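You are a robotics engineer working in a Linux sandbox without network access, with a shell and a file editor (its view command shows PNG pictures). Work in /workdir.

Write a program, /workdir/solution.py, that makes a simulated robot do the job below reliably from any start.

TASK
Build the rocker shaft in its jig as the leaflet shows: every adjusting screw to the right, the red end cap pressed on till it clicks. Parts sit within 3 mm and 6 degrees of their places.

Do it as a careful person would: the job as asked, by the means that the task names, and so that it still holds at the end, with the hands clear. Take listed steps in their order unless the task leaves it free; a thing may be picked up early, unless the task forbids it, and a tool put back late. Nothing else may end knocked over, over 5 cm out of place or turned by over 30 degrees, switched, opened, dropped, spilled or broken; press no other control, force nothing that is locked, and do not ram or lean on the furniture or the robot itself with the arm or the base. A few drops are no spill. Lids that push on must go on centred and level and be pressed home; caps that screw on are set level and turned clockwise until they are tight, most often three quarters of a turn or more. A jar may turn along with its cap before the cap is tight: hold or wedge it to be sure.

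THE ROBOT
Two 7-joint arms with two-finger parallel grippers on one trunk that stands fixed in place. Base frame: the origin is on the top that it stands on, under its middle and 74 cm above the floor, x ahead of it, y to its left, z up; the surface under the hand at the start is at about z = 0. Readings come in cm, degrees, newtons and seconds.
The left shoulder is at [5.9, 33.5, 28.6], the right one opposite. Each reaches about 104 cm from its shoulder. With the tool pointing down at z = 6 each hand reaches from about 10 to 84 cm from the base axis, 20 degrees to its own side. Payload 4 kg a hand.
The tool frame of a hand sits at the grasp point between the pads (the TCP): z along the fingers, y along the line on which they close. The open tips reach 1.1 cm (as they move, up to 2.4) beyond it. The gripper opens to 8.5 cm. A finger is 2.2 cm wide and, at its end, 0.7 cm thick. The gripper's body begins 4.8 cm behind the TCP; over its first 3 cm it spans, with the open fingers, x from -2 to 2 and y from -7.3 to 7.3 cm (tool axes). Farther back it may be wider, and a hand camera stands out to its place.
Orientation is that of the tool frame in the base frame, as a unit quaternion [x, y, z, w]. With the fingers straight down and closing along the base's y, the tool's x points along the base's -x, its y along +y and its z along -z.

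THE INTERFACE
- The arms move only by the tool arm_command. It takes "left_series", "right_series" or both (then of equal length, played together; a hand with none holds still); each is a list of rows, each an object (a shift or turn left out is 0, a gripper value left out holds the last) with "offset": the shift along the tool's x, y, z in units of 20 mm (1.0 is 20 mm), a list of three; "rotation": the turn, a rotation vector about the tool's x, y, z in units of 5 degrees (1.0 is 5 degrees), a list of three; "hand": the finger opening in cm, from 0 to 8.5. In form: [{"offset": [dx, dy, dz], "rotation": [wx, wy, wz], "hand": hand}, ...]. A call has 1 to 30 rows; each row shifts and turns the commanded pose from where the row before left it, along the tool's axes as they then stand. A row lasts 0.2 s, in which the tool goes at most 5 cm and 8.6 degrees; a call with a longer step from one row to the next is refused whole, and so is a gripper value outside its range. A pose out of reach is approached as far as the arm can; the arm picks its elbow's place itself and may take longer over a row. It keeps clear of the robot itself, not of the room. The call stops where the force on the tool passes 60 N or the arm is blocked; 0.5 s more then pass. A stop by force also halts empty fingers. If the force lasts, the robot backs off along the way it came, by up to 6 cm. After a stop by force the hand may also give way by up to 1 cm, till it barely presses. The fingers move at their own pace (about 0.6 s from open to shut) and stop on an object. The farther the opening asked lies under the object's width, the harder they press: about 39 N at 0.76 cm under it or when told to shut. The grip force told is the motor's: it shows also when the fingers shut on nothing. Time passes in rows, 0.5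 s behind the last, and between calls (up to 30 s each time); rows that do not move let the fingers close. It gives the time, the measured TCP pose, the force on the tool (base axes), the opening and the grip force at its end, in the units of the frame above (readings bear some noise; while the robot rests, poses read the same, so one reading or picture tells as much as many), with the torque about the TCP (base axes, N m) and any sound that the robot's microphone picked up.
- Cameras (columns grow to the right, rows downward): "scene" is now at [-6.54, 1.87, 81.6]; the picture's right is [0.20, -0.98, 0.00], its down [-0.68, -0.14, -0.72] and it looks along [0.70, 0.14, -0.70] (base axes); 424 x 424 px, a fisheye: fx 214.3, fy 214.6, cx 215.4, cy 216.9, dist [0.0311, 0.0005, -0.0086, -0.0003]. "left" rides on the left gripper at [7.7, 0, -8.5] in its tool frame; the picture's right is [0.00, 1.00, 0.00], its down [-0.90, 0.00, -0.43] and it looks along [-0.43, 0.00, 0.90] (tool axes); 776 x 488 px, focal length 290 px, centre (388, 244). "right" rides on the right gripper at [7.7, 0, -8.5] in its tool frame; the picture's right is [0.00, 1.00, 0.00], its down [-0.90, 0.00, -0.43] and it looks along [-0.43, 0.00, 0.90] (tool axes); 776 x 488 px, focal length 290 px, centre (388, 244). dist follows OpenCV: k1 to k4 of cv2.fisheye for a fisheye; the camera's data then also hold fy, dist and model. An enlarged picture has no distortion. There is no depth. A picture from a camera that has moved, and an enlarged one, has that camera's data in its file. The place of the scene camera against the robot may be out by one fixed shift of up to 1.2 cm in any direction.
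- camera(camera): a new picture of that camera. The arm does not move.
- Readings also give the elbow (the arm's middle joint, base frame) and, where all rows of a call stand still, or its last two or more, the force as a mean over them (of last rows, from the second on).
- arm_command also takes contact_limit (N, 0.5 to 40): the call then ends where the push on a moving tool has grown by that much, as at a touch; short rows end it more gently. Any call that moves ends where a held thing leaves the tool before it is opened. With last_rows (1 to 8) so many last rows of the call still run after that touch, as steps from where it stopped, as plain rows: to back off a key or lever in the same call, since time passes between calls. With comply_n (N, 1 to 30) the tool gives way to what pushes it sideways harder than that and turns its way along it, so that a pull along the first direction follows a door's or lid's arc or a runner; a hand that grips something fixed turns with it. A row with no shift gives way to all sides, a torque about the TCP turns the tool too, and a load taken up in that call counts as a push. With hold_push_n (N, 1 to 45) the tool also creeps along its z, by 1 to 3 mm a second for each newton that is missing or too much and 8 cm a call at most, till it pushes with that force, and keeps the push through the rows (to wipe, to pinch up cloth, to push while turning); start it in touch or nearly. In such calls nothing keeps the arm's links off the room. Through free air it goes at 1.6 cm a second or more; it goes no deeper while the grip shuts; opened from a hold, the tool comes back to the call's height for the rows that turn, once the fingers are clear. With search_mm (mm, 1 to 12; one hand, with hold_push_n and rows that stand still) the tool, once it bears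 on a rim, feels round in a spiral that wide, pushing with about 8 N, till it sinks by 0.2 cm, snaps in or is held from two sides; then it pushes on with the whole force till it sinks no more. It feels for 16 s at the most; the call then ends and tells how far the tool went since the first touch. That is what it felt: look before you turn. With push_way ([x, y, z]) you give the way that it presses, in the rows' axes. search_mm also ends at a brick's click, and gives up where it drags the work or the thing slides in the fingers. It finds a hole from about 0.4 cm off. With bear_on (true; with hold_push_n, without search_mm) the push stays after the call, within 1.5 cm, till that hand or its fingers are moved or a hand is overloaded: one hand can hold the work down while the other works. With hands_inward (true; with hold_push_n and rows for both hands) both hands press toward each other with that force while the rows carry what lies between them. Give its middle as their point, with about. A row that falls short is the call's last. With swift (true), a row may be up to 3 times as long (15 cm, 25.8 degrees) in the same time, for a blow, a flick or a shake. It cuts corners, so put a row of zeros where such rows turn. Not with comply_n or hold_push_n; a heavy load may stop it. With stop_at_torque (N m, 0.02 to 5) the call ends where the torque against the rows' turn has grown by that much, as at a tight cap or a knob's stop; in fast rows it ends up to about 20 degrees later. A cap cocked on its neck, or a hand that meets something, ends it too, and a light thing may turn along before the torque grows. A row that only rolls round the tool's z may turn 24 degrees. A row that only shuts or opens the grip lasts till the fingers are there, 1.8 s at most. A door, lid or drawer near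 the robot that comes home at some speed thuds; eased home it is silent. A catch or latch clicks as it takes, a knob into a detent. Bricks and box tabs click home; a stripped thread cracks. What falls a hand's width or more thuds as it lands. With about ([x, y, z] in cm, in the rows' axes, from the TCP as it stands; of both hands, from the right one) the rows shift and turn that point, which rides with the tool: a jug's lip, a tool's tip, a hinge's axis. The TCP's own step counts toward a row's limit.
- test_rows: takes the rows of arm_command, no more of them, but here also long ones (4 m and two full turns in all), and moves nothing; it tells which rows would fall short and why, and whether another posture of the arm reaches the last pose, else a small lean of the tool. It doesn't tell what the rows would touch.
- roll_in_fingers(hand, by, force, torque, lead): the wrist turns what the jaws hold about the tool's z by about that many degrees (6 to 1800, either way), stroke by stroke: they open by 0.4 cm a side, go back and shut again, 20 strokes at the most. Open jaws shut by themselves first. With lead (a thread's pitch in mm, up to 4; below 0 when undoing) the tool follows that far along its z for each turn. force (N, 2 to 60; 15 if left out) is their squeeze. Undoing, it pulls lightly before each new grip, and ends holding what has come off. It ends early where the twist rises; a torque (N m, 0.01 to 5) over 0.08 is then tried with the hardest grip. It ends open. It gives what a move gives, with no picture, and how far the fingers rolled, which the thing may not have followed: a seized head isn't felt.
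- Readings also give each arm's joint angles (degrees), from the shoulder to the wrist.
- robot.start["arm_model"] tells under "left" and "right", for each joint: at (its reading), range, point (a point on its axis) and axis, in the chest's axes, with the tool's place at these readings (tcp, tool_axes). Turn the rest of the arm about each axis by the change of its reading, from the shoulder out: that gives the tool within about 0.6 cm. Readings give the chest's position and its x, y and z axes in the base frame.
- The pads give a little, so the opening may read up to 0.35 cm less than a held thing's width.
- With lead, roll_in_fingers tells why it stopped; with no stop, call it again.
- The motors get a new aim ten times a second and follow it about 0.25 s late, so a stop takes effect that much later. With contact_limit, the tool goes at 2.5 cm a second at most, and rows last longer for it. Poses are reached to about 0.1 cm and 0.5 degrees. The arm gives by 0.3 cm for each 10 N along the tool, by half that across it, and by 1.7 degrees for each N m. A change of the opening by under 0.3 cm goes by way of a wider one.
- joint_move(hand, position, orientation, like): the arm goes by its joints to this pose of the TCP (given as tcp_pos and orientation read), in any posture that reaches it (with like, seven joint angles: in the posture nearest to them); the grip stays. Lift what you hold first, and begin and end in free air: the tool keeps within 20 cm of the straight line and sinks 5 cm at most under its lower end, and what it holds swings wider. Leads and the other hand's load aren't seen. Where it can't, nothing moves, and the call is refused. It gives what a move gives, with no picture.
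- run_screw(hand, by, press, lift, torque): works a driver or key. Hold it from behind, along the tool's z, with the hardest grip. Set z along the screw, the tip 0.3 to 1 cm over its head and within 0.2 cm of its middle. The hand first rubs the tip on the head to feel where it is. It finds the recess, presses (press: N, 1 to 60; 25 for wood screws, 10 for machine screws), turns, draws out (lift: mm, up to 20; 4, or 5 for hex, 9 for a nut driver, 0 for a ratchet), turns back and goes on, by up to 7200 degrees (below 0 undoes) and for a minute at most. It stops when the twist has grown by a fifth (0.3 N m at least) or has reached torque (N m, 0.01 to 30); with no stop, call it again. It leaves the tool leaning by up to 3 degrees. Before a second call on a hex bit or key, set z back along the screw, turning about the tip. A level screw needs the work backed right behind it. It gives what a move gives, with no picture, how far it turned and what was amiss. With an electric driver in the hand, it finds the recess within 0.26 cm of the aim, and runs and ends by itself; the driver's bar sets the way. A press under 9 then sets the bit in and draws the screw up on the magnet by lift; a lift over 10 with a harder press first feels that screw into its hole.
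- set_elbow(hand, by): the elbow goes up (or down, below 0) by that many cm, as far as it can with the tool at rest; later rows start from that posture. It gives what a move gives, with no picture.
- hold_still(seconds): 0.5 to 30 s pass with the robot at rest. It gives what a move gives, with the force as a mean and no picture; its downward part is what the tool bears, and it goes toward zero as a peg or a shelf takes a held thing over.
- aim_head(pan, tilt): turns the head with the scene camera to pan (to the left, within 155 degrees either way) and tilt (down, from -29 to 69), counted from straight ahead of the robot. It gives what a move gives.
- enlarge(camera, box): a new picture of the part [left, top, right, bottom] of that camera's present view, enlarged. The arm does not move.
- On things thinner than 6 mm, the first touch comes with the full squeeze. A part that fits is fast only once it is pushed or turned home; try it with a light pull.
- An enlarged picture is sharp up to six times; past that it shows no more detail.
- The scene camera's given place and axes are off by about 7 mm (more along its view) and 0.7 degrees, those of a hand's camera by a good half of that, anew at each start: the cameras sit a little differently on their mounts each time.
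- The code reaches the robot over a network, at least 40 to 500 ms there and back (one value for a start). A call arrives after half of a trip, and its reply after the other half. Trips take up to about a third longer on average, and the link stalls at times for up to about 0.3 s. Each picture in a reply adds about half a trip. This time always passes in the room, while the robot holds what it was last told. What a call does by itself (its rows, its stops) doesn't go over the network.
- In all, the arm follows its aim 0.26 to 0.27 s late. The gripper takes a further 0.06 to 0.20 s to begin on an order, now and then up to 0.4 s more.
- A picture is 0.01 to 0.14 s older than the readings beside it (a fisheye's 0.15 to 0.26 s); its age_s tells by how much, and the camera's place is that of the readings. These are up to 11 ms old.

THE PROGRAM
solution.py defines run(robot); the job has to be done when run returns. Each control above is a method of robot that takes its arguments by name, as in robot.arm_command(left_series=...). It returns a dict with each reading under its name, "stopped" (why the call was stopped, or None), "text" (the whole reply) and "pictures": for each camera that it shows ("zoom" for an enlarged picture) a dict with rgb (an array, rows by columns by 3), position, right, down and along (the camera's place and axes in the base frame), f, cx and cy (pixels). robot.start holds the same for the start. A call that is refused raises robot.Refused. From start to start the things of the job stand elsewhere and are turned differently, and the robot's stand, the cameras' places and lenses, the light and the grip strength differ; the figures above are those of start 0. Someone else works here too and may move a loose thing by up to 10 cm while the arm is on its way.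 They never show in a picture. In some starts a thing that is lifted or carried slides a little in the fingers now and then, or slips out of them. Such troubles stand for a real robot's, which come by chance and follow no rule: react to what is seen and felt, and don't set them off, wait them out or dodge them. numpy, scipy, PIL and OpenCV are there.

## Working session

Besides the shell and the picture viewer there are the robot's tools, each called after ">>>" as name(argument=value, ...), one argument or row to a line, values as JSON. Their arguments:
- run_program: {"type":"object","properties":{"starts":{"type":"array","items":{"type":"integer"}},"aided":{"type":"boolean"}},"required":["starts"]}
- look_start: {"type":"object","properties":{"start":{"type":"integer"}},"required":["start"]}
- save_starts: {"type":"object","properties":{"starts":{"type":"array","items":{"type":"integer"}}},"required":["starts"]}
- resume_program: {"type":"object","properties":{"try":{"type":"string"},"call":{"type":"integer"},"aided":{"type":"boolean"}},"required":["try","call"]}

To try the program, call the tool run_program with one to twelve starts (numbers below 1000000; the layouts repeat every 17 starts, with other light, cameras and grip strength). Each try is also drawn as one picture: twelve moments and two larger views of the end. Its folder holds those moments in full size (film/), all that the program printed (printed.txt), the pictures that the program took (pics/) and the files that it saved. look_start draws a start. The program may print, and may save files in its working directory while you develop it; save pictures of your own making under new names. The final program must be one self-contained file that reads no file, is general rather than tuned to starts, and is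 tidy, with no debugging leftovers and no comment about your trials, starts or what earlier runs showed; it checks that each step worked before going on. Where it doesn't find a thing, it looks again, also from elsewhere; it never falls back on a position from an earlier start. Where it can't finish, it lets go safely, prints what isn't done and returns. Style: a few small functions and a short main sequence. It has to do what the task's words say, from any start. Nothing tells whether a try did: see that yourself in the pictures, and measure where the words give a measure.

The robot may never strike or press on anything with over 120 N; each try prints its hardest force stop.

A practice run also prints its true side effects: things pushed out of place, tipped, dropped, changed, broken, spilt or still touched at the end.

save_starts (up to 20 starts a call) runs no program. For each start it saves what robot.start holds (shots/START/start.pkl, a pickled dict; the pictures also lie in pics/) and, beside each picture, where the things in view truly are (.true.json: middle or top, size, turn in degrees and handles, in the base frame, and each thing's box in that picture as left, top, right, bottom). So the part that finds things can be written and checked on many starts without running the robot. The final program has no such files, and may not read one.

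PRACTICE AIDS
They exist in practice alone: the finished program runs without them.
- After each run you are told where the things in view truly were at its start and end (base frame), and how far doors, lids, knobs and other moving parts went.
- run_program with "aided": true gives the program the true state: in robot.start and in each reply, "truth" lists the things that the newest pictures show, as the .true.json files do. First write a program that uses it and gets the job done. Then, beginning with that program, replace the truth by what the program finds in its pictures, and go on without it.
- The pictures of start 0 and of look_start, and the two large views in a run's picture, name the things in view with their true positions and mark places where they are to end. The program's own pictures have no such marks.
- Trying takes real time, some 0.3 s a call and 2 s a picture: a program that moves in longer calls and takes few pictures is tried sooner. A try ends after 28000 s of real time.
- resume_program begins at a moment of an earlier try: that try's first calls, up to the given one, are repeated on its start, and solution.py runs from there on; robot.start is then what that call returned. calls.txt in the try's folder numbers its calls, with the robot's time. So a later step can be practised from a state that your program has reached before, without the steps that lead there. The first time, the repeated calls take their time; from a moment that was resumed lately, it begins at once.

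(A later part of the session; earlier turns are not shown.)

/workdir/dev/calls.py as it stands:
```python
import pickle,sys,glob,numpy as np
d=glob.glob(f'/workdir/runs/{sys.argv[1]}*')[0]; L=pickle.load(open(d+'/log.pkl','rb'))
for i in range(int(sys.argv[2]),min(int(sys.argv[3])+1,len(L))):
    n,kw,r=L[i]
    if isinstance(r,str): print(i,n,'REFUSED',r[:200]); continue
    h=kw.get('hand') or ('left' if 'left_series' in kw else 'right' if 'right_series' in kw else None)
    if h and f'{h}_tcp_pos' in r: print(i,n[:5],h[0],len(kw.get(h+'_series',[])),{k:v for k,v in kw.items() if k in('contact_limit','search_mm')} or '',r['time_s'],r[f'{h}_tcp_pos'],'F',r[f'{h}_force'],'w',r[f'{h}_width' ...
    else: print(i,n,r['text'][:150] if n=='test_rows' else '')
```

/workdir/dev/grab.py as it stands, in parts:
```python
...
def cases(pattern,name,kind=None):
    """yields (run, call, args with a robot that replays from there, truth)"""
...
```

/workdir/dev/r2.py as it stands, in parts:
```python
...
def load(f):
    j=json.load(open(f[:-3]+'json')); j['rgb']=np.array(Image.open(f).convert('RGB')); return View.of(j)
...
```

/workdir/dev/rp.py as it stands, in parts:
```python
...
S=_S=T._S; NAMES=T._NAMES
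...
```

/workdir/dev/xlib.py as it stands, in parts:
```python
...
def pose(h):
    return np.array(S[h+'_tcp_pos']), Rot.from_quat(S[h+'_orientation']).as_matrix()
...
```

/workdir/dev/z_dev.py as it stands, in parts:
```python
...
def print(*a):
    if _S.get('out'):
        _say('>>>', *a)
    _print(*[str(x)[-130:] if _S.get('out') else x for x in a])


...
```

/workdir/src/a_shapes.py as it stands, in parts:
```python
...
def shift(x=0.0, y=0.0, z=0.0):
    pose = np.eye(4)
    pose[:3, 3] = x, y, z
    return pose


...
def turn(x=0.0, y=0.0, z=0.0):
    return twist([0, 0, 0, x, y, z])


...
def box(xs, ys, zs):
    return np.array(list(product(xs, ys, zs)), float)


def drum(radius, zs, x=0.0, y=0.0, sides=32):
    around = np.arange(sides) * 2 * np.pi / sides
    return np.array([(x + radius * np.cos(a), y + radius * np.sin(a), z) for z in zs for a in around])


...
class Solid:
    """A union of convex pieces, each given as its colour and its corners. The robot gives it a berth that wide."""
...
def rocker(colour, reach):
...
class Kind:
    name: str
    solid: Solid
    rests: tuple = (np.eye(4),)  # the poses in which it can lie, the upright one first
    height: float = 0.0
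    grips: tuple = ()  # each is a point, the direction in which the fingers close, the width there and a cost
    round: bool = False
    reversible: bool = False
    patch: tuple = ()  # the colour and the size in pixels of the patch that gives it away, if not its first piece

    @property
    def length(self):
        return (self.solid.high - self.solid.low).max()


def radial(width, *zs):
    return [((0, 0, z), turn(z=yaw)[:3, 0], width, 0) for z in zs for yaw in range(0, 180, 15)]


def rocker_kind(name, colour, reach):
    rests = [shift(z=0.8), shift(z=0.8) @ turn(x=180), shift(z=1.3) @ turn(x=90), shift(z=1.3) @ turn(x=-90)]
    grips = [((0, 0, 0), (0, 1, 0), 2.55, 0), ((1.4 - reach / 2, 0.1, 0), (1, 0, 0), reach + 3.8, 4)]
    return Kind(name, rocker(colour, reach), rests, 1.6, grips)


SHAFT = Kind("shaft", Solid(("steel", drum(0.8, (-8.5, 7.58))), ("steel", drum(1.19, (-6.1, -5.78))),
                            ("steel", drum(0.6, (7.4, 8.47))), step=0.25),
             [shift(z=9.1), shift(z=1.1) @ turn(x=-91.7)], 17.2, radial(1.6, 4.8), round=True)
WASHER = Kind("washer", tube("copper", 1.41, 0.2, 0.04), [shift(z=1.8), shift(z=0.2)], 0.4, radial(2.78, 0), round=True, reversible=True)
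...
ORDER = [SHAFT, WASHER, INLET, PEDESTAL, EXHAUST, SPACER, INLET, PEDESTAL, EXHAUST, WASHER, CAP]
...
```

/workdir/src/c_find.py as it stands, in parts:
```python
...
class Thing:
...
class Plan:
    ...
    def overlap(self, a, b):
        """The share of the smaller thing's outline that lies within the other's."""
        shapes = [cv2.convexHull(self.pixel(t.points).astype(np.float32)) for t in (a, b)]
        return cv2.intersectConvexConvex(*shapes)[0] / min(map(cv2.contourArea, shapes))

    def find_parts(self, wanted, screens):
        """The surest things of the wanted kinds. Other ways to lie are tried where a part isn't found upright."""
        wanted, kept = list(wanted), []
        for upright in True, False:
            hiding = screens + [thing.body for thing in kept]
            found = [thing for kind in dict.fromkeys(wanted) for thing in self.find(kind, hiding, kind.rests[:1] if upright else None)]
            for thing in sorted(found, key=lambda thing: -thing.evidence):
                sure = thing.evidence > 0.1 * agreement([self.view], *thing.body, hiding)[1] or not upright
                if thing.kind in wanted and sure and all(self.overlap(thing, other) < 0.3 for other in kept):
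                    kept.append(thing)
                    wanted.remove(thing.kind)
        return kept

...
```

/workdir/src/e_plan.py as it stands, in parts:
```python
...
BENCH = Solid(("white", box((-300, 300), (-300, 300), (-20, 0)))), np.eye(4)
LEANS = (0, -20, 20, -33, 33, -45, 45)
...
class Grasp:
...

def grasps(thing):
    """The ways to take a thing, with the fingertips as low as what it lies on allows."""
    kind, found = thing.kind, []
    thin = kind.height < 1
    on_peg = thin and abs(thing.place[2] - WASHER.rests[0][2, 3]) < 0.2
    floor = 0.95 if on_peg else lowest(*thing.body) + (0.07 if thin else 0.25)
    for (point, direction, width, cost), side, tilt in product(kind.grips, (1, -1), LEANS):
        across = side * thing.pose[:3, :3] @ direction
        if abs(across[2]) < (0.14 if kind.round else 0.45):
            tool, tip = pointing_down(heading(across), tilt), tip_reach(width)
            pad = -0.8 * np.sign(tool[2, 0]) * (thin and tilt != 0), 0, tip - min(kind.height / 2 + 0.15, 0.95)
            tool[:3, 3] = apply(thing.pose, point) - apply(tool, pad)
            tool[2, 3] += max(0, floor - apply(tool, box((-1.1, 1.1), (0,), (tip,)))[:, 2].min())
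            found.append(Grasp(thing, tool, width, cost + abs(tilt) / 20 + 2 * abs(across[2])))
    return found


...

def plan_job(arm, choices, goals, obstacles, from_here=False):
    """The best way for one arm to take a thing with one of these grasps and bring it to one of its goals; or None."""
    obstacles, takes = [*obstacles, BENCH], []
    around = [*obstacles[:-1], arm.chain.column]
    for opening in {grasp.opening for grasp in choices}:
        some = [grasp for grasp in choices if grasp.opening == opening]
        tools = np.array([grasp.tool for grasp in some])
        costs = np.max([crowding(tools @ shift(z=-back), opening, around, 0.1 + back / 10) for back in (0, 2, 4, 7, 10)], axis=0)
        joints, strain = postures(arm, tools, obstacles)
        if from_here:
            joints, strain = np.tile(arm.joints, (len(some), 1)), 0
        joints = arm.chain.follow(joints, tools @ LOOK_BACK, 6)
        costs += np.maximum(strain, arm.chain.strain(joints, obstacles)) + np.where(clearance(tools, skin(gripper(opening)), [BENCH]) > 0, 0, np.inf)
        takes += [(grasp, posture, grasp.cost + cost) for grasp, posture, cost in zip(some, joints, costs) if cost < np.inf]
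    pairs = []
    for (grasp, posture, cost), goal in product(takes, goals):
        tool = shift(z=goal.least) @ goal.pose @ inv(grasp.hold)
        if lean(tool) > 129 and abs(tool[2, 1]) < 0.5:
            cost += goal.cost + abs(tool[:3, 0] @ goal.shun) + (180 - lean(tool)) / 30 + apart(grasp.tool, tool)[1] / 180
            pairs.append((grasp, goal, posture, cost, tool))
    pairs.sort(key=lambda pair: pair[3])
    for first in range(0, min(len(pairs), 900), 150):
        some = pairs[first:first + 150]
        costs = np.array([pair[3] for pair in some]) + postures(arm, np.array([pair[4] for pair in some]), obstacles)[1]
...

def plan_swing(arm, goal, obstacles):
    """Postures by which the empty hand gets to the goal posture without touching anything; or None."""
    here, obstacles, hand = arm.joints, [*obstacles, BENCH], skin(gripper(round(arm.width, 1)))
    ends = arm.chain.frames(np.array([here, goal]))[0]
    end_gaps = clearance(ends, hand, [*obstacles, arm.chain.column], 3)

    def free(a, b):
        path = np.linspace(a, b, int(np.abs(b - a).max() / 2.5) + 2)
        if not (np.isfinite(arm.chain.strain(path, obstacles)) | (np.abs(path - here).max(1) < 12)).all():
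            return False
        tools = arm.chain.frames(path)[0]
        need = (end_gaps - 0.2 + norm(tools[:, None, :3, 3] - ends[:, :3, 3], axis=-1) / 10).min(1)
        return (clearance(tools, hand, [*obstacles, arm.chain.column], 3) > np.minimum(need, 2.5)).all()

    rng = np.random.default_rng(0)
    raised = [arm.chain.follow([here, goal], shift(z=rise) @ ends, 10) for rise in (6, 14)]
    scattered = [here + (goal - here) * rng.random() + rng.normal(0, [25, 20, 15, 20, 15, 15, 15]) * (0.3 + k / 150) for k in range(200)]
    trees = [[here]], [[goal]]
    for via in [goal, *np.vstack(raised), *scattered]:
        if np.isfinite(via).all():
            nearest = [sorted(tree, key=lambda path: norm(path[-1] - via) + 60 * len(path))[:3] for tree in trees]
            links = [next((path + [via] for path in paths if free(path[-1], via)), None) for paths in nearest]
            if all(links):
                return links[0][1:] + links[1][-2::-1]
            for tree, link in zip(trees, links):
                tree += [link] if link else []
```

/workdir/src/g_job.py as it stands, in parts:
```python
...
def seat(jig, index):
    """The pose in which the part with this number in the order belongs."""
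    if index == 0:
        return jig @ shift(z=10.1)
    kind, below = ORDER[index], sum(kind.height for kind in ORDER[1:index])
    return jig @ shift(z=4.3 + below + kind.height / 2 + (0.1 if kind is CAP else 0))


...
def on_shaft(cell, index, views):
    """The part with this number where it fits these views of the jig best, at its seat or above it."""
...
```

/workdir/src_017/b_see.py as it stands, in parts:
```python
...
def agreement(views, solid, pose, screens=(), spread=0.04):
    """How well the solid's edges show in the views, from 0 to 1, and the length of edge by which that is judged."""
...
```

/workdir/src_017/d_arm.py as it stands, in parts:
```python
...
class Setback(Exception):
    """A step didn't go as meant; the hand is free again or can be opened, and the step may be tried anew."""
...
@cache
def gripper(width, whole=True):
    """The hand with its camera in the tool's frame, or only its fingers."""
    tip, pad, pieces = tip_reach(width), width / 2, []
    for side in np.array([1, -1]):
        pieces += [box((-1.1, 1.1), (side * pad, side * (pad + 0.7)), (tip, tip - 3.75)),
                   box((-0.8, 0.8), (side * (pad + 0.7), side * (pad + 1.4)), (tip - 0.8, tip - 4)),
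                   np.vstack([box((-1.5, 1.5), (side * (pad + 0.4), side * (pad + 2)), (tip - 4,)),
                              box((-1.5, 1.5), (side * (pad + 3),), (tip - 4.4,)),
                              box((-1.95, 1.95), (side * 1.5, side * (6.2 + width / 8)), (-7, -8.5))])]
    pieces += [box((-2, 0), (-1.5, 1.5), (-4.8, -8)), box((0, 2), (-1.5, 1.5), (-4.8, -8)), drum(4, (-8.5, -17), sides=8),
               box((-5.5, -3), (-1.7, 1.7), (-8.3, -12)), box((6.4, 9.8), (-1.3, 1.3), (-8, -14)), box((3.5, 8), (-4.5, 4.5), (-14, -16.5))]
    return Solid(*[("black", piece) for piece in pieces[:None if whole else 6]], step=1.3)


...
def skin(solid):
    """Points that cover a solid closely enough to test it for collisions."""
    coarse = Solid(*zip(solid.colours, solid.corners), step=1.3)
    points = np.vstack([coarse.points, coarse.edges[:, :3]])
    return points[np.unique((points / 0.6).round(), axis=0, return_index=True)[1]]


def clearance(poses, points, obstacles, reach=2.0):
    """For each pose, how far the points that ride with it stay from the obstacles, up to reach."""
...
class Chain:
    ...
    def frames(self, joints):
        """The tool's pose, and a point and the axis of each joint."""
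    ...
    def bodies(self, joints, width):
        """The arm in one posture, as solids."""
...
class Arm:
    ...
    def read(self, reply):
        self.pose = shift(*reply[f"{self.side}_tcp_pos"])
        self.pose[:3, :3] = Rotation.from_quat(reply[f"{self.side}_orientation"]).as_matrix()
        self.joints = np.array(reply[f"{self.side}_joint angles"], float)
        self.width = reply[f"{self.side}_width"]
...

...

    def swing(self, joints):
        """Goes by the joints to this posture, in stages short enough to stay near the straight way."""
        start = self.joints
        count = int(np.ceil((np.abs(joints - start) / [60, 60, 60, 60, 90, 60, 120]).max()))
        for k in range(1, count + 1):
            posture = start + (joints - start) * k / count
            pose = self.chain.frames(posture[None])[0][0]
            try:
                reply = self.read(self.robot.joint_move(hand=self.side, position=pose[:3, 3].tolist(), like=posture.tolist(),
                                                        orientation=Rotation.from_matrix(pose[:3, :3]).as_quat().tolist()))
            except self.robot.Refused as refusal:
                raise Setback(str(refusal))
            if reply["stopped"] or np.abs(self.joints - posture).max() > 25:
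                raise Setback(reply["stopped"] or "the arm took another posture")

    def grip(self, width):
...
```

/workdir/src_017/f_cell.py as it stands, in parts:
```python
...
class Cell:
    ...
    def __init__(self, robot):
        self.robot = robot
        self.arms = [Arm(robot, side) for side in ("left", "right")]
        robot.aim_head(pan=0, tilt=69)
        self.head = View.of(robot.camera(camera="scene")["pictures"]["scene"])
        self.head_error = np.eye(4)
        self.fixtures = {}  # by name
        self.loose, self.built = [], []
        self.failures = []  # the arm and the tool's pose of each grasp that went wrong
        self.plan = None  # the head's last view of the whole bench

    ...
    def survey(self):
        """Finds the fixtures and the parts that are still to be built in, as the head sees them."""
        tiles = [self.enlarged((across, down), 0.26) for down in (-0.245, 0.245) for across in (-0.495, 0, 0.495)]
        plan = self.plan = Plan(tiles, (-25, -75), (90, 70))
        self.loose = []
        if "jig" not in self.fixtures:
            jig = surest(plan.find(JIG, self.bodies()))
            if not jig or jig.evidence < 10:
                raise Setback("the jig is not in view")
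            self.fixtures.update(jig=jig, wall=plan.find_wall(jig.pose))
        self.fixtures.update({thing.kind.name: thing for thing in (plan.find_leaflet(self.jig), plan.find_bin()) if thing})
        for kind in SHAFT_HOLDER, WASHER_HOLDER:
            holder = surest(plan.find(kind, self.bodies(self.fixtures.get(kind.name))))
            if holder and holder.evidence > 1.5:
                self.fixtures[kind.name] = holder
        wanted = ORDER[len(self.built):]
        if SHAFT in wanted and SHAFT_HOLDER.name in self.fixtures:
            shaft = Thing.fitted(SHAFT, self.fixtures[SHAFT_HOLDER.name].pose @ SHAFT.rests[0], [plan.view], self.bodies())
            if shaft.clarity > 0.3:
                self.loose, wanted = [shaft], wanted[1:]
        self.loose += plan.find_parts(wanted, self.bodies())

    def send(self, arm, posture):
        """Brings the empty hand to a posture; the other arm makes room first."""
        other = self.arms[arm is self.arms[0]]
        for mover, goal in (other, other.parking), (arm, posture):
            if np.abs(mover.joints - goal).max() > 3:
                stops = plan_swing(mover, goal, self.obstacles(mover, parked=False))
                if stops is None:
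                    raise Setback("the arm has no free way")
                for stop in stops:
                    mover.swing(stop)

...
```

```bash
cd /workdir/dev && python3 calls.py 017_start17 428 452; grep -n "on_shaft\|>>>\|STOP" ../runs/017_start17/dev.txt | cut -c1-200; python3 calls.py 017_start0 226 240;  grep -n "on_shaft\|>>>\|STOP" ../runs/017_start0/dev.txt | cut -c1-200 | head -20
```

```text
428 arm_c l 1  792.1 [30.11, -8.91, 2.56] F [0.1, 0.6, 1.2] w 2.61 26.8 
429 arm_c l 4  793.8 [30.15, -8.97, 5.61] F [-0.9, 0.7, 0.5] w 2.61 26.6 
430 arm_c l 13  797.3 [31.07, 3.95, 22.49] F [0.0, 0.1, 0.6] w 2.61 26.8 
431 enlarge 
432 arm_c l 1  798.9 [31.07, 4.01, 21.58] F [0.6, 0.5, 0.5] w 2.61 26.5 
433 arm_c l 9 {'contact_limit': 9} 801.7 [31.04, 3.9, 21.07] F [-1.0, -0.1, 0.7] w 2.61 27.3 stopped in row 9 (left hand): the force on the tool changed 
434 arm_c l 2  802.9 [31.03, 4.01, 22.44] F [0.3, -0.2, 0.0] w 2.61 26.3 
435 enlarge 
436 arm_c l 1  804.5 [31.0, 3.92, 21.46] F [0.4, 0.2, -0.9] w 2.61 26.8 
437 arm_c l 1  805.6 [31.02, 3.92, 21.49] F [0.0, 0.2, 0.4] w 2.61 26.8 
438 arm_c l 9 {'contact_limit': 9} 808.3 [31.11, 3.87, 21.1] F [-0.6, -0.5, 0.8] w 2.61 26.8 stopped in row 9 (left hand): the force on the tool changed 
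439 arm_c l 2  809.5 [31.1, 3.89, 22.4] F [-0.4, -1.0, 0.5] w 2.61 26.5 
440 enlarge 
441 arm_c l 1  811.2 [31.2, 3.95, 21.49] F [-0.1, 0.4, -0.4] w 2.61 26.6 
442 arm_c l 9 {'contact_limit': 9} 813.8 [31.22, 3.93, 21.24] F [-0.2, 0.5, 1.1] w 2.61 26.5 stopped in row 9 (left hand): the force on the tool changed 
443 arm_c l 2  815.0 [31.2, 3.98, 22.43] F [1.0, 0.8, 0.2] w 2.61 26.8 
444 enlarge 
445 arm_c l 1  816.8 [30.88, 3.88, 21.48] F [0.3, 0.0, 0.0] w 2.61 26.9 
446 arm_c l 1  817.8 [30.89, 3.96, 21.51] F [0.1, 0.1, 0.2] w 2.61 26.8 
447 arm_c l 9 {'contact_limit': 9} 820.5 [30.92, 4.01, 20.52] F [0.5, -0.2, -0.5] w 2.61 27.4 
448 arm_c l 8 {'contact_limit': 30} 822.9 [30.95, 3.94, 20.08] F [-0.3, 1.0, 15.1] w 2.61 26.5 
449 arm_c l 4  825.4 [30.95, 3.94, 20.08] F [0.0, -0.4, 0.4] w 3.22 0.0 
450 arm_c l 3  827.0 [30.87, 3.94, 25.74] F [0.3, 0.6, -0.6] w 3.22 0.2 
451 enlarge 
452 enlarge 
11:[72 165s] on_shaft shaft [ 31.09   3.95  10.06 -90.36   0.06] c0.68 TRUE [31.0, 4.0, 10.1] -120.0 0 dz -0.04 dyaw 0.0 each [0.73, 0.62] (0.2)
18:[94 205s] on_shaft washer [ 31.     3.95   4.75 -90.36   0.14] c0.66 TRUE [31.0, 4.0, 4.5] -112.0 0 dz 0.25 dyaw -0.0 each [0.65, 0.68] (0.6)
25:[115 243s] on_shaft inlet rocker [ 31.01   3.96   5.56 -91.35   0.36] c0.61 TRUE [30.9, 4.5, 5.5] -91.0 0 dz 0.06 dyaw -1.0 each [0.59, 0.63] (2.3)
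27:[120 258s] >>> pedestal: the pedestal is no longer where it was seen; trying again
29:[132 269s] on_shaft pedestal [ 31.06   3.96   7.52 -83.43   0.13] c0.39 TRUE [15.1, 2.5, 1.0] -104.0 0 dz 0.22 dyaw 6.9 each [0.39] (0.4)
35:[154 315s] arm_command STOP stopped in row 7 (right hand): the force on the tool changed by as much as was asked; the commanded pose now l 
37:[158 318s] on_shaft pedestal [ 31.07   4.01   7.2  -90.08   0.27] c0.52 TRUE [31.8, 4.1, 7.3] -89.0 1 dz -0.10 dyaw 0.3 each [0.49, 0.63] (0.7)
44:[185 369s] on_shaft exhaust rocker [ 31.02   3.99   9.16 -91.97   0.28] c0.61 TRUE [30.9, 4.3, 9.1] -91.0 0 dz 0.06 dyaw -1.6 each [0.61, 0.61] (1.9)
51:[208 414s] on_shaft spacer [ 31.13   3.97  10.94 -90.36   0.21] c0.72 TRUE [31.0, 4.0, 11.0] -43.0 0 dz -0.06 dyaw -0.0 each [0.71, 0.72] (0.4)
56:[225 451s] arm_command STOP stopped in row 8 (right hand): the held thing left the tool; the commanded pose is now the measured one 
57:[225 451s] >>> inlet rocker: stopped in row 8 (right hand): the held thing left the tool; the commanded pose is now the measured one; trying again
59:[242 472s] on_shaft inlet rocker [  31.07    4.01   12.89 -164.51    0.11] c0.36 TRUE [30.9, 4.5, 5.5] -92.0 0 dz -0.01 dyaw -74.1 each [0.36] (0.7)
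64:[258 509s] arm_command STOP stopped in row 10 (right hand): the held thing left the tool; the commanded pose is now the measured one 
65:[258 509s] >>> inlet rocker: stopped in row 10 (right hand): the held thing left the tool; the commanded pose is now the measured one; trying again
67:[275 530s] on_shaft inlet rocker [  31.07    4.01   12.9  -164.32    0.15] c0.35 TRUE [30.9, 4.5, 5.5] -92.0 0 dz 0.00 dyaw -74.0 each [0.35] (0.8)
72:[291 566s] arm_command STOP stopped in row 9 (right hand): the held thing left the tool; the commanded pose is now the measured one 
73:[291 566s] >>> inlet rocker: stopped in row 9 (right hand): the held thing left the tool; the commanded pose is now the measured one; trying again
75:[308 585s] on_shaft inlet rocker [  31.07    4.01   12.9  -164.49    0.16] c0.36 TRUE [30.9, 4.5, 5.5] -92.0 0 dz -0.00 dyaw -74.1 each [0.36] (0.9)
82:[333 635s] on_shaft inlet rocker [ 31.13   3.94  12.83 -89.89   0.22] c0.57 TRUE [31.0, 4.5, 12.9] -90.0 0 dz -0.07 dyaw 0.5 each [0.6, 0.54] (2.1)
88:[356 675s] arm_command STOP stopped in row 7 (right hand): the force on the tool changed by as much as was asked; the commanded pose now l 
90:[360 679s] on_shaft pedestal [ 31.04   3.95  14.73 -89.78   0.49] c0.57 TRUE [31.8, 4.0, 14.7] -90.0 0 dz 0.03 dyaw 0.6 each [0.55, 0.62] (0.4)
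97:[391 733s] on_shaft exhaust rocker [ 31.07   3.94  16.43 -90.42   0.45] c0.69 TRUE [30.9, 4.3, 16.5] -90.0 0 dz -0.07 dyaw -0.1 each [0.69, 0.7] (1.5)
104:[416 775s] on_shaft washer [ 31.03   3.97  17.58 -90.36   0.15] c0.71 TRUE [31.0, 4.0, 17.5] -107.0 0 dz 0.08 dyaw 0.0 each [0.69, 0.73] (0.2)
110:[433 802s] arm_command STOP stopped in row 9 (left hand): the force on the tool changed by as much as was asked; the commanded pose now li 
112:[438 808s] arm_command STOP stopped in row 9 (left hand): the force on the tool changed by as much as was asked; the commanded pose now li 
114:[442 814s] arm_command STOP stopped in row 9 (left hand): the force on the tool changed by as much as was asked; the commanded pose now li 
116:[448 823s] arm_command STOP None ['heard: snap']
118:[452 827s] on_shaft end cap [ 31.01   3.96  18.6  -90.36   0.14] c0.72 TRUE [31.0, 4.0, 18.5] -116.0 0 dz 0.10 dyaw 0.0 each [0.67, 0.77] (0.1)
119:[452 827s] >>> The rocker shaft is built.
226 arm_c r 3  402.5 [15.29, 2.88, 5.52] F [-0.3, 0.0, -0.6] w 4.41 38.2 
227 arm_c r 13  405.9 [31.65, 4.37, 22.87] F [-0.5, -0.1, -0.5] w 4.41 38.2 
228 enlarge 
229 arm_c r 2  408.0 [31.73, 4.63, 21.79] F [0.0, 0.3, -0.3] w 4.41 38.8 
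230 arm_c r 1  409.0 [31.68, 4.62, 21.76] F [-0.2, -0.3, -0.2] w 4.41 38.3 
231 arm_c r 1  409.9 [31.68, 4.62, 21.76] F [0.0, -0.4, -0.7] w 4.41 38.3 
232 arm_c r 1  410.9 [31.68, 4.5, 21.74] F [-0.2, 0.2, -0.8] w 4.41 38.5 
233 arm_c r 1  411.9 [31.79, 4.62, 21.84] F [0.3, -0.3, -0.5] w 4.41 38.1 
234 arm_c r 1  412.9 [31.78, 4.61, 21.82] F [0.5, 0.4, -0.4] w 4.41 39.0 
235 arm_c r 9 {'contact_limit': 9} 415.5 [31.79, 4.55, 20.8] F [0.1, -0.1, 0.0] w 4.41 38.5 
236 arm_c r 6 {'contact_limit': 12} 417.6 [31.78, 4.55, 19.63] F [-0.5, 0.9, -2.4] w 4.41 38.4 stopped in row 6 (right hand): the force on the tool changed
237 arm_c r 5  419.3 [31.79, 4.54, 22.68] F [0.5, 0.6, -1.7] w 4.41 38.5 
238 enlarge 
239 arm_c r 1  420.8 [31.72, 4.38, 21.76] F [0.7, 0.7, 3.2] w 4.41 38.4 
240 arm_c r 1  421.8 [31.74, 4.31, 21.72] F [0.6, 1.2, 3.2] w 4.41 38.9 
11:[90 175s] on_shaft shaft [ 30.96   3.98  10.11 -90.17   0.05] c0.67 TRUE [31.0, 4.0, 10.1] -121.0 0 dz 0.01 dyaw -0.0 each [0.71, 0.62] (0.2)
18:[113 213s] on_shaft washer [ 30.94   3.99   4.55 -90.17   0.24] c0.64 TRUE [31.0, 4.0, 4.5] -102.0 0 dz 0.05 dyaw 0.0 each [0.64, 0.65] (0.7)
20:[120 229s] >>> inlet rocker: the inlet rocker is no longer where it was seen; trying again
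22:[136 246s] on_shaft inlet rocker [ 30.95   3.98   5.45 164.93   0.05] c0.34 TRUE [38.6, 19.3, 0.8] -9.0 0 dz -0.05 dyaw -104.9 each [0.34] (1.1)
29:[162 296s] on_shaft inlet rocker [ 30.98   3.96   5.52 -98.64   0.36] c0.60 TRUE [31.0, 4.5, 5.5] -99.0 0 dz 0.02 dyaw -8.5 each [0.58, 0.62] (2.2)
31:[170 314s] >>> pedestal: the pedestal is no longer where it was seen; trying again
33:[187 334s] on_shaft pedestal [ 30.95   3.99   7.29 -84.48   0.1 ] c0.36 TRUE [15.1, 2.6, 1.0] -104.0 0 dz -0.01 dyaw 5.7 each [0.36] (0.4)
35:[194 353s] >>> pedestal: the pedestal is no longer where it was seen; trying again
37:[210 369s] on_shaft pedestal [ 30.95   3.99   7.29 -84.28   0.16] c0.37 TRUE [15.1, 2.6, 1.0] -104.0 0 dz -0.01 dyaw 5.9 each [0.37] (0.4)
43:[236 418s] arm_command STOP stopped in row 6 (right hand): the force on the tool changed by as much as was asked; the commanded pose now l 
46:[248 433s] on_shaft pedestal [ 30.95   3.97   9.4  -86.65   0.2 ] c0.20 TRUE [30.1, 15.2, 1.9] 120.0 96 dz 2.10 dyaw 3.5 each [0.18, 0.23] (0.7)
53:[275 482s] arm_command STOP None ['heard: thud']
54:[278 483s] on_shaft exhaust rocker [  30.95    3.99    9.2  -160.04    0.16] c0.18 TRUE [18.1, 17.0, 0.8] 11.0 180 dz 0.10 dyaw -69.9 each [0.22, 0.15] (1.9)
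61:[308 529s] on_shaft spacer [ 30.94   3.95  14.29 -90.17   0.05] c0.18 TRUE [29.9, 26.9, 1.2] 60.0 90 dz 3.29 dyaw -0.0 each [0.15, 0.22] (0.4)
68:[338 582s] on_shaft inlet rocker [  30.93    3.94   12.81 -159.99    0.16] c0.22 TRUE [30.9, 4.4, 4.8] -89.0 0 dz -0.09 dyaw -69.8 each [0.23, 0.2] (1.8)
75:[361 620s] on_shaft pedestal [ 30.94   3.98  17.15 -90.01   0.16] c0.20 TRUE [30.9, 4.2, 6.6] -94.0 0 dz 2.45 dyaw 0.2 each [0.17, 0.25] (0.4)
80:[378 652s] arm_command STOP stopped in row 2 (left hand): the held thing left the tool; the commanded pose is now the measured one 
81:[378 652s] >>> exhaust rocker: stopped in row 2 (left hand): the held thing left the tool; the commanded pose is now the measured one; trying again
83:[395 673s] on_shaft exhaust rocker [  30.96    3.97   16.53 -159.15    0.08] c0.22 TRUE [18.1, 17.0, 0.8] 10.0 180 dz 0.03 dyaw -69.0 each [0.22] (0.8)
87:[404 696s] >>> exhaust rocker: the exhaust rocker has moved; trying again
```

```bash
cd /workdir/dev && cat ../runs/017_start4/dev.txt | cut -c1-200; python3 - <<'EOF'
import pickle,numpy as np
L=pickle.load(open('/workdir/runs/017_start4/log.pkl','rb'))
for i,(n,kw,r) in enumerate(L):
    if n=='joint_move':
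        h=kw['hand']; print(i,h[0],np.round(kw['like']).astype(int),np.round(r[h+'_joint angles']).astype(int) if not isinstance(r,str) else r,np.round(kw['position']), r['time_s'])
print(L[0][2]['left_joint angles'],L[0][2]['right_joint angles'])
EOF
```

```text
[8 1s] survey ['jig', 'wall', 'leaflet', 'bin', 'shaft holder', 'washer holder'] sha[34 -1  9] inl[ 2 13  1] exh[ 16 -28   1] ped[ -8 -11   1] inl[  0 -19   1] exh[ 31 -49   1] ped[ 30 -35   1] spa[  
[25 46s] calibrate left jig [ 26.29 -17.7    0.   -44.94   0.  ] mount [-0.53 -0.04 -0.08] [0.24 0.09 0.11] (1.2)
[30 61s] >>> Not done: the arm took another posture.
[33 66s] END
9 r [-30   1  16  88  -2  92 -73] [-18   1  28  88  -2  92 -73] [ 29. -55.  40.] 13.4
10 r [-60  -5   0  83   0 102   0] [-54  -5   5  83   1 102   0] [ 20. -56.  46.] 17.9
11 r [-60  -5   0  83   0 102   0] [-54  -5   5  83   1 102   0] [ 20. -56.  46.] 18.7
12 l [56 39  1 46 -1 95 47] [56 39  1 46 -1 95 47] [ 39. -15.  33.] 23.9
13 l [ 66  39   0  62   0  78 -42] [ 67  39   1  62  -1  79 -42] [ 29. -20.  24.] 29.2
14 l [ 66  39   0  62   0  78 -42] [ 67  39   1  62  -1  79 -42] [ 29. -20.  24.] 29.9
16 r [-60  -5   0  83   0 102   0] [-54  -5   5  83   1 102   0] [ 20. -56.  46.] 31.0
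17 r [-60  -5   0  83   0 102   0] [-54  -5   5  83   1 102   0] [ 20. -56.  46.] 31.8
18 l [73 39  0 62  0 78 41] [72 39 -3 62  2 78 40] [ 23. -22.  24.] 36.7
19 l [73 39  0 62  0 78 41] [72 39 -3 62  2 78 40] [ 23. -22.  24.] 37.5
21 r [-60  -5   0  83   0 102   0] [-54  -5   5  83   1 102   0] [ 20. -56.  46.] 38.6
22 r [-60  -5   0  83   0 102   0] [-54  -5   5  83   1 102   0] [ 20. -56.  46.] 39.4
23 l [63 30 -1 57  0 69 86] [63 30 -1 57  0 69 86] [ 34. -26.  38.] 42.6
24 l [ 74  30   0  79   0  71 131] [ 72  30  -3  79   2  71 129] [ 20. -16.  24.] 45.5
26 l [43 12 -2 81  1 86 65] [43 13 -2 81  1 87 64] [35.  5. 37.] 50.3
27 l [ 15  -5   0  83   0 102   0] [ 16  -5   1  84   0 102   0] [32. 26. 46.] 54.3
28 l [ 15  -5   0  83   0 102   0] [ 16  -5   1  84   0 102   0] [32. 26. 46.] 55.1
29 r [-12  -3   3 102   0  81 -27] [-17  -3  -2 102   0  81 -27] [ 34. -40.  35.] 58.0
30 r [ 30  -1   0 121   0  60 -54] [  4   0 -26 120   0  60 -54] [ 29. -20.  24.] 60.7
31 r [-28  -3 -13 102   0  81 -27] [-16  -3  -2 102   0  81 -28] [ 34. -40.  35.] 62.9
32 r [-60  -5   0  83   0 102   0] [-58  -5   2  83   0 102   0] [ 20. -56.  46.] 65.5
33 r [-60  -5   0  83   0 102   0] [-58  -5   2  83   0 102   0] [ 20. -56.  46.] 66.3
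[45.8, 39.4, 2.8, 29.2, -2.0, 111.4, 135.6] [-0.3, 6.7, 32.7, 93.1, -3.7, 81.3, -146.6]
```

```bash
cd /workdir/dev && cat > e6.py <<'EOF'
"""on_shaft: the part just placed (positive) and the next one (negative)"""
from grab import *
S['out']=open('/dev/null','w')
R={}
for run_,i,a,tr in cases(sys.argv[1],'on_shaft'):
    cell,idx,views=a
    if len(views)<2 or (run_=='017_start0' and idx>2): continue
    out=[]
    for j in idx,idx+1:
        if j>10: break
        if j>idx: cell.built.append(Thing(ORDER[idx],seat(cell.jig,idx)))
        t=T.on_shaft(cell,j,views); scr=[cell.fixtures['jig'].body]+[x.body for x in cell.built[:j]]
        R.setdefault((j,j==idx),[]).append(f"{t.clarity:.2f}({agreement(views[:1],*t.body,scr)[0]:.2f},{agreement(views[1:],*t.body,scr)[0]:.2f} dz{(t.pose-seat(cell.jig,j))[2,3]:.2f})")
for j in range(11): sys.stdout.write(f"{ORDER[j].name[:7]:8} + {' '.join(R.get((j,True),[]))}\n         - {' '.join(R.get((j,False),[]))}\n")
EOF
python3 e6.py '017*'
```

```text
shaft    + 0.67(0.71,0.62 dz0.01) 0.68(0.73,0.62 dz-0.04) 0.69(0.73,0.64 dz-0.04)
         - 
washer   + 0.65(0.64,0.67 dz0.12) 0.66(0.65,0.67 dz0.18) 0.67(0.66,0.70 dz-0.03)
         - 0.41(0.47,0.36 dz0.40) 0.41(0.45,0.36 dz0.17) 0.42(0.48,0.36 dz0.31)
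inlet r  + 0.57(0.57,0.58 dz0.03) 0.60(0.60,0.60 dz0.08) 0.61(0.61,0.61 dz-0.02)
         - 0.29(0.33,0.24 dz-0.15) 0.28(0.31,0.25 dz-0.09) 0.33(0.35,0.30 dz-0.15)
pedesta  + 0.52(0.50,0.60 dz-0.03) 0.54(0.50,0.57 dz-0.05)
         - 0.30(0.33,0.27 dz0.16) 0.28(0.30,0.25 dz0.32) 0.28(0.30,0.25 dz0.43)
exhaust  + 0.58(0.63,0.52 dz0.05) 0.66(0.65,0.66 dz0.04)
         - 0.28(0.28,0.27 dz-0.07) 0.28(0.32,0.24 dz-0.05)
spacer   + 0.65(0.67,0.62 dz-0.03) 0.65(0.67,0.64 dz0.05)
         - 0.37(0.38,0.36 dz-0.18) 0.39(0.37,0.40 dz-0.24)
inlet r  + 0.57(0.59,0.54 dz-0.08) 0.61(0.60,0.63 dz-0.05)
         - 0.32(0.36,0.28 dz-0.09) 0.30(0.26,0.35 dz-0.07)
pedesta  + 0.61(0.57,0.67 dz-0.02) 0.55(0.57,0.54 dz0.00)
         - 0.25(0.28,0.21 dz-0.01) 0.26(0.28,0.24 dz0.15)
exhaust  + 0.67(0.68,0.66 dz-0.06) 0.68(0.69,0.67 dz-0.04)
         - 0.25(0.28,0.21 dz-0.23) 0.28(0.28,0.28 dz-0.07)
washer   + 0.69(0.66,0.71 dz0.10) 0.70(0.67,0.73 dz-0.02)
         - 0.39(0.46,0.31 dz0.24) 0.44(0.47,0.41 dz0.22)
end cap  + 0.61(0.59,0.63 dz0.15) 0.68(0.65,0.70 dz0.05)
         - 0.35(0.42,0.29 dz-0.12) 0.35(0.39,0.31 dz-0.11)
```

```bash
cd /workdir && python3 - <<'EOF'
def sub(p,*pairs):
    s=open(p).read()
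    for a,b in pairs:
        assert s.count(a)==1,(p,a,s.count(a))
        s=s.replace(a,b)
    open(p,'w').write(s)

sub('src/a_shapes.py',
('''    patch: tuple = ()''','''    handle: tuple = ()  # a grip by which it can be turned on the shaft
    patch: tuple = ()'''),
('''    return Kind(name, rocker(colour, reach), rests, 1.6, grips)''','''    return Kind(name, rocker(colour, reach), rests, 1.6, grips, handle=((-reach - 0.3, 0.26, 0), (0, 1, 0), 1.43, 0))'''),
('''SHAFT = Kind("shaft", Solid(("steel", drum(0.8, (-8.5, 7.58))), ("steel", drum(1.19, (-6.1, -5.78))),
                            ("steel", drum(0.6, (7.4, 8.47))), step=0.25),
             [shift(z=9.1), shift(z=1.1) @ turn(x=-91.7)], 17.2, radial(1.6, 4.8), round=True)''',
'''SHAFT = Kind("shaft", Solid(("steel", drum(0.8, (-8.5, 7.58))), ("steel", drum(1.19, (-6.1, -5.78))),
                            ("steel", drum(0.6, (7.4, 8.47))), step=0.25),
             [shift(z=9.1), shift(z=1.1) @ turn(x=-91.7)], 17.2, radial(1.6, 4.8, -0.5), round=True)'''),
)

sub('src/c_find.py',
('''    def find_parts(self, wanted, screens):
        """The surest things of the wanted kinds. Other ways to lie are tried where a part isn't found upright."""''',
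'''    def find_parts(self, wanted, screens, phantoms=()):
        """The surest things of the wanted kinds. Other ways to lie are tried where a part isn't found upright."""'''),
('''                if thing.kind in wanted and sure and all(self.overlap(thing, other) < 0.3 for other in kept):''',
'''                others = kept + [phantom for phantom in phantoms if phantom.kind is thing.kind]
                if thing.kind in wanted and sure and all(self.overlap(thing, other) < 0.3 for other in others):'''),
)

sub('src/d_arm.py',
('''    def swing(self, joints):
''','''    def off(self, joints):
        """How many cm the elbow and the hand are from this posture; five degrees at the wrist count as one."""
        _, (here, there), _ = self.chain.frames(np.array([self.joints, joints]))
        return max(norm(here - there, axis=1).max(), np.abs(self.joints - joints)[4:].max() / 5)

    def swing(self, joints):
'''),
('''        count = int(np.ceil((np.abs(joints - start) / [60, 60, 60, 60, 90, 60, 120]).max()))
''','''        count = int(np.ceil((np.abs(joints - start) / [60, 60, 60, 60, 90, 60, 120]).max())) if self.off(joints) > 1.5 else 0
'''),
('''            try:
                reply = self.read(self.robot.joint_move(hand=self.side, position=pose[:3, 3].tolist(), like=posture.tolist(),
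                                                        orientation=Rotation.from_matrix(pose[:3, :3]).as_quat().tolist()))
            except self.robot.Refused as refusal:
                raise Setback(str(refusal))
            if reply["stopped"] or np.abs(self.joints - posture).max() > 25:
''','''            reply = self.read(self.robot.joint_move(hand=self.side, position=pose[:3, 3].tolist(), like=posture.tolist(),
                                                    orientation=Rotation.from_matrix(pose[:3, :3]).as_quat().tolist()))
            if reply["stopped"] or self.off(posture) > 10:
'''),
)

sub('src/e_plan.py',
('''def grasps(thing):
''','''def grasps(thing, grips):
'''),
('''product(kind.grips, (1, -1), LEANS)''','''product(grips, (1, -1), LEANS)'''),
('''            found.append(Grasp(thing, tool, width, cost + abs(tilt) / 20 + 2 * abs(across[2])))
''','''            if clearance(thing.pose[None], skin(kind.solid), [(HOUSING, tool)]) > 0.5:
                found.append(Grasp(thing, tool, width, cost + abs(tilt) / 20 + 2 * abs(across[2])))
'''),
('''def plan_job(arm, choices, goals, obstacles, from_here=False):
    """The best way for one arm to take a thing with one of these grasps and bring it to one of its goals; or None."""
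    obstacles, takes = [*obstacles, BENCH], []
    around = [*obstacles[:-1], arm.chain.column]
    for opening''','''def within_reach(arm, choices, obstacles, from_here=False):
    """The grasps that the arm can do, each with the posture from which it looks at the thing and with a cost."""
    around, obstacles, takes = [*obstacles, arm.chain.column], [*obstacles, BENCH], []
    for opening'''),
('''    pairs = []
    for (grasp''','''    return takes


def plan_job(arm, takes, goals, obstacles):
    """The best way for one arm to take a thing in one of these ways and bring it to one of its goals; or None."""
    around, obstacles, pairs = [*obstacles, arm.chain.column], [*obstacles, BENCH], []
    for (grasp'''),
('''def plan_swing(arm, goal, obstacles):''','''def plan_swing(arm, goal, obstacles, rng):'''),
('''    rng = np.random.default_rng(0)
''',''),
)
sub('src/d_arm.py',
('''@cache
def gripper(width, whole=True):''','''HOUSING = Solid(*[("black", piece) for piece in (
    box((-2, 0), (-1.5, 1.5), (-4.8, -8)), box((0, 2), (-1.5, 1.5), (-4.8, -8)), drum(4, (-8.5, -17), sides=8),
    box((-5.5, -3), (-1.7, 1.7), (-8.3, -12)), box((6.4, 9.8), (-1.3, 1.3), (-8, -14)), box((3.5, 8), (-4.5, 4.5), (-14, -16.5)))])


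@cache
def gripper(width, whole=True):'''),
('''    pieces += [box((-2, 0), (-1.5, 1.5), (-4.8, -8)), box((0, 2), (-1.5, 1.5), (-4.8, -8)), drum(4, (-8.5, -17), sides=8),
               box((-5.5, -3), (-1.7, 1.7), (-8.3, -12)), box((6.4, 9.8), (-1.3, 1.3), (-8, -14)), box((3.5, 8), (-4.5, 4.5), (-14, -16.5))]
    return Solid(*[("black", piece) for piece in pieces[:None if whole else 6]], step=1.3)''',
'''    return Solid(*[("black", piece) for piece in pieces + HOUSING.corners * whole], step=1.3)'''),
)

sub('src/f_cell.py',
('''        self.plan = None''','''        self.phantoms = []  # things that a closer look didn't bear out
        self.rng = np.random.default_rng(0)
        self.plan = None'''),
('''plan.find_parts(wanted, self.bodies())

''','''plan.find_parts(wanted, self.bodies(), self.phantoms)

'''),
('''            if np.abs(mover.joints - goal).max() > 3:
                stops = plan_swing(mover, goal, self.obstacles(mover, parked=False))
                if stops is None:
''','''            if mover.off(goal) > 1.5:
                stops = plan_swing(mover, goal, self.obstacles(mover, parked=False), self.rng)
                if not stops:
'''),
)
EOF
sed -n '/^def recover/,$p' src/g_job.py | head -5
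```

```text
def recover(cell):
    """Frees the hands after a setback and looks over the bench again."""
    for arm in cell.arms:
        if np.abs(arm.joints - arm.parking).max() > 3:
            let_go(arm, 26)
```

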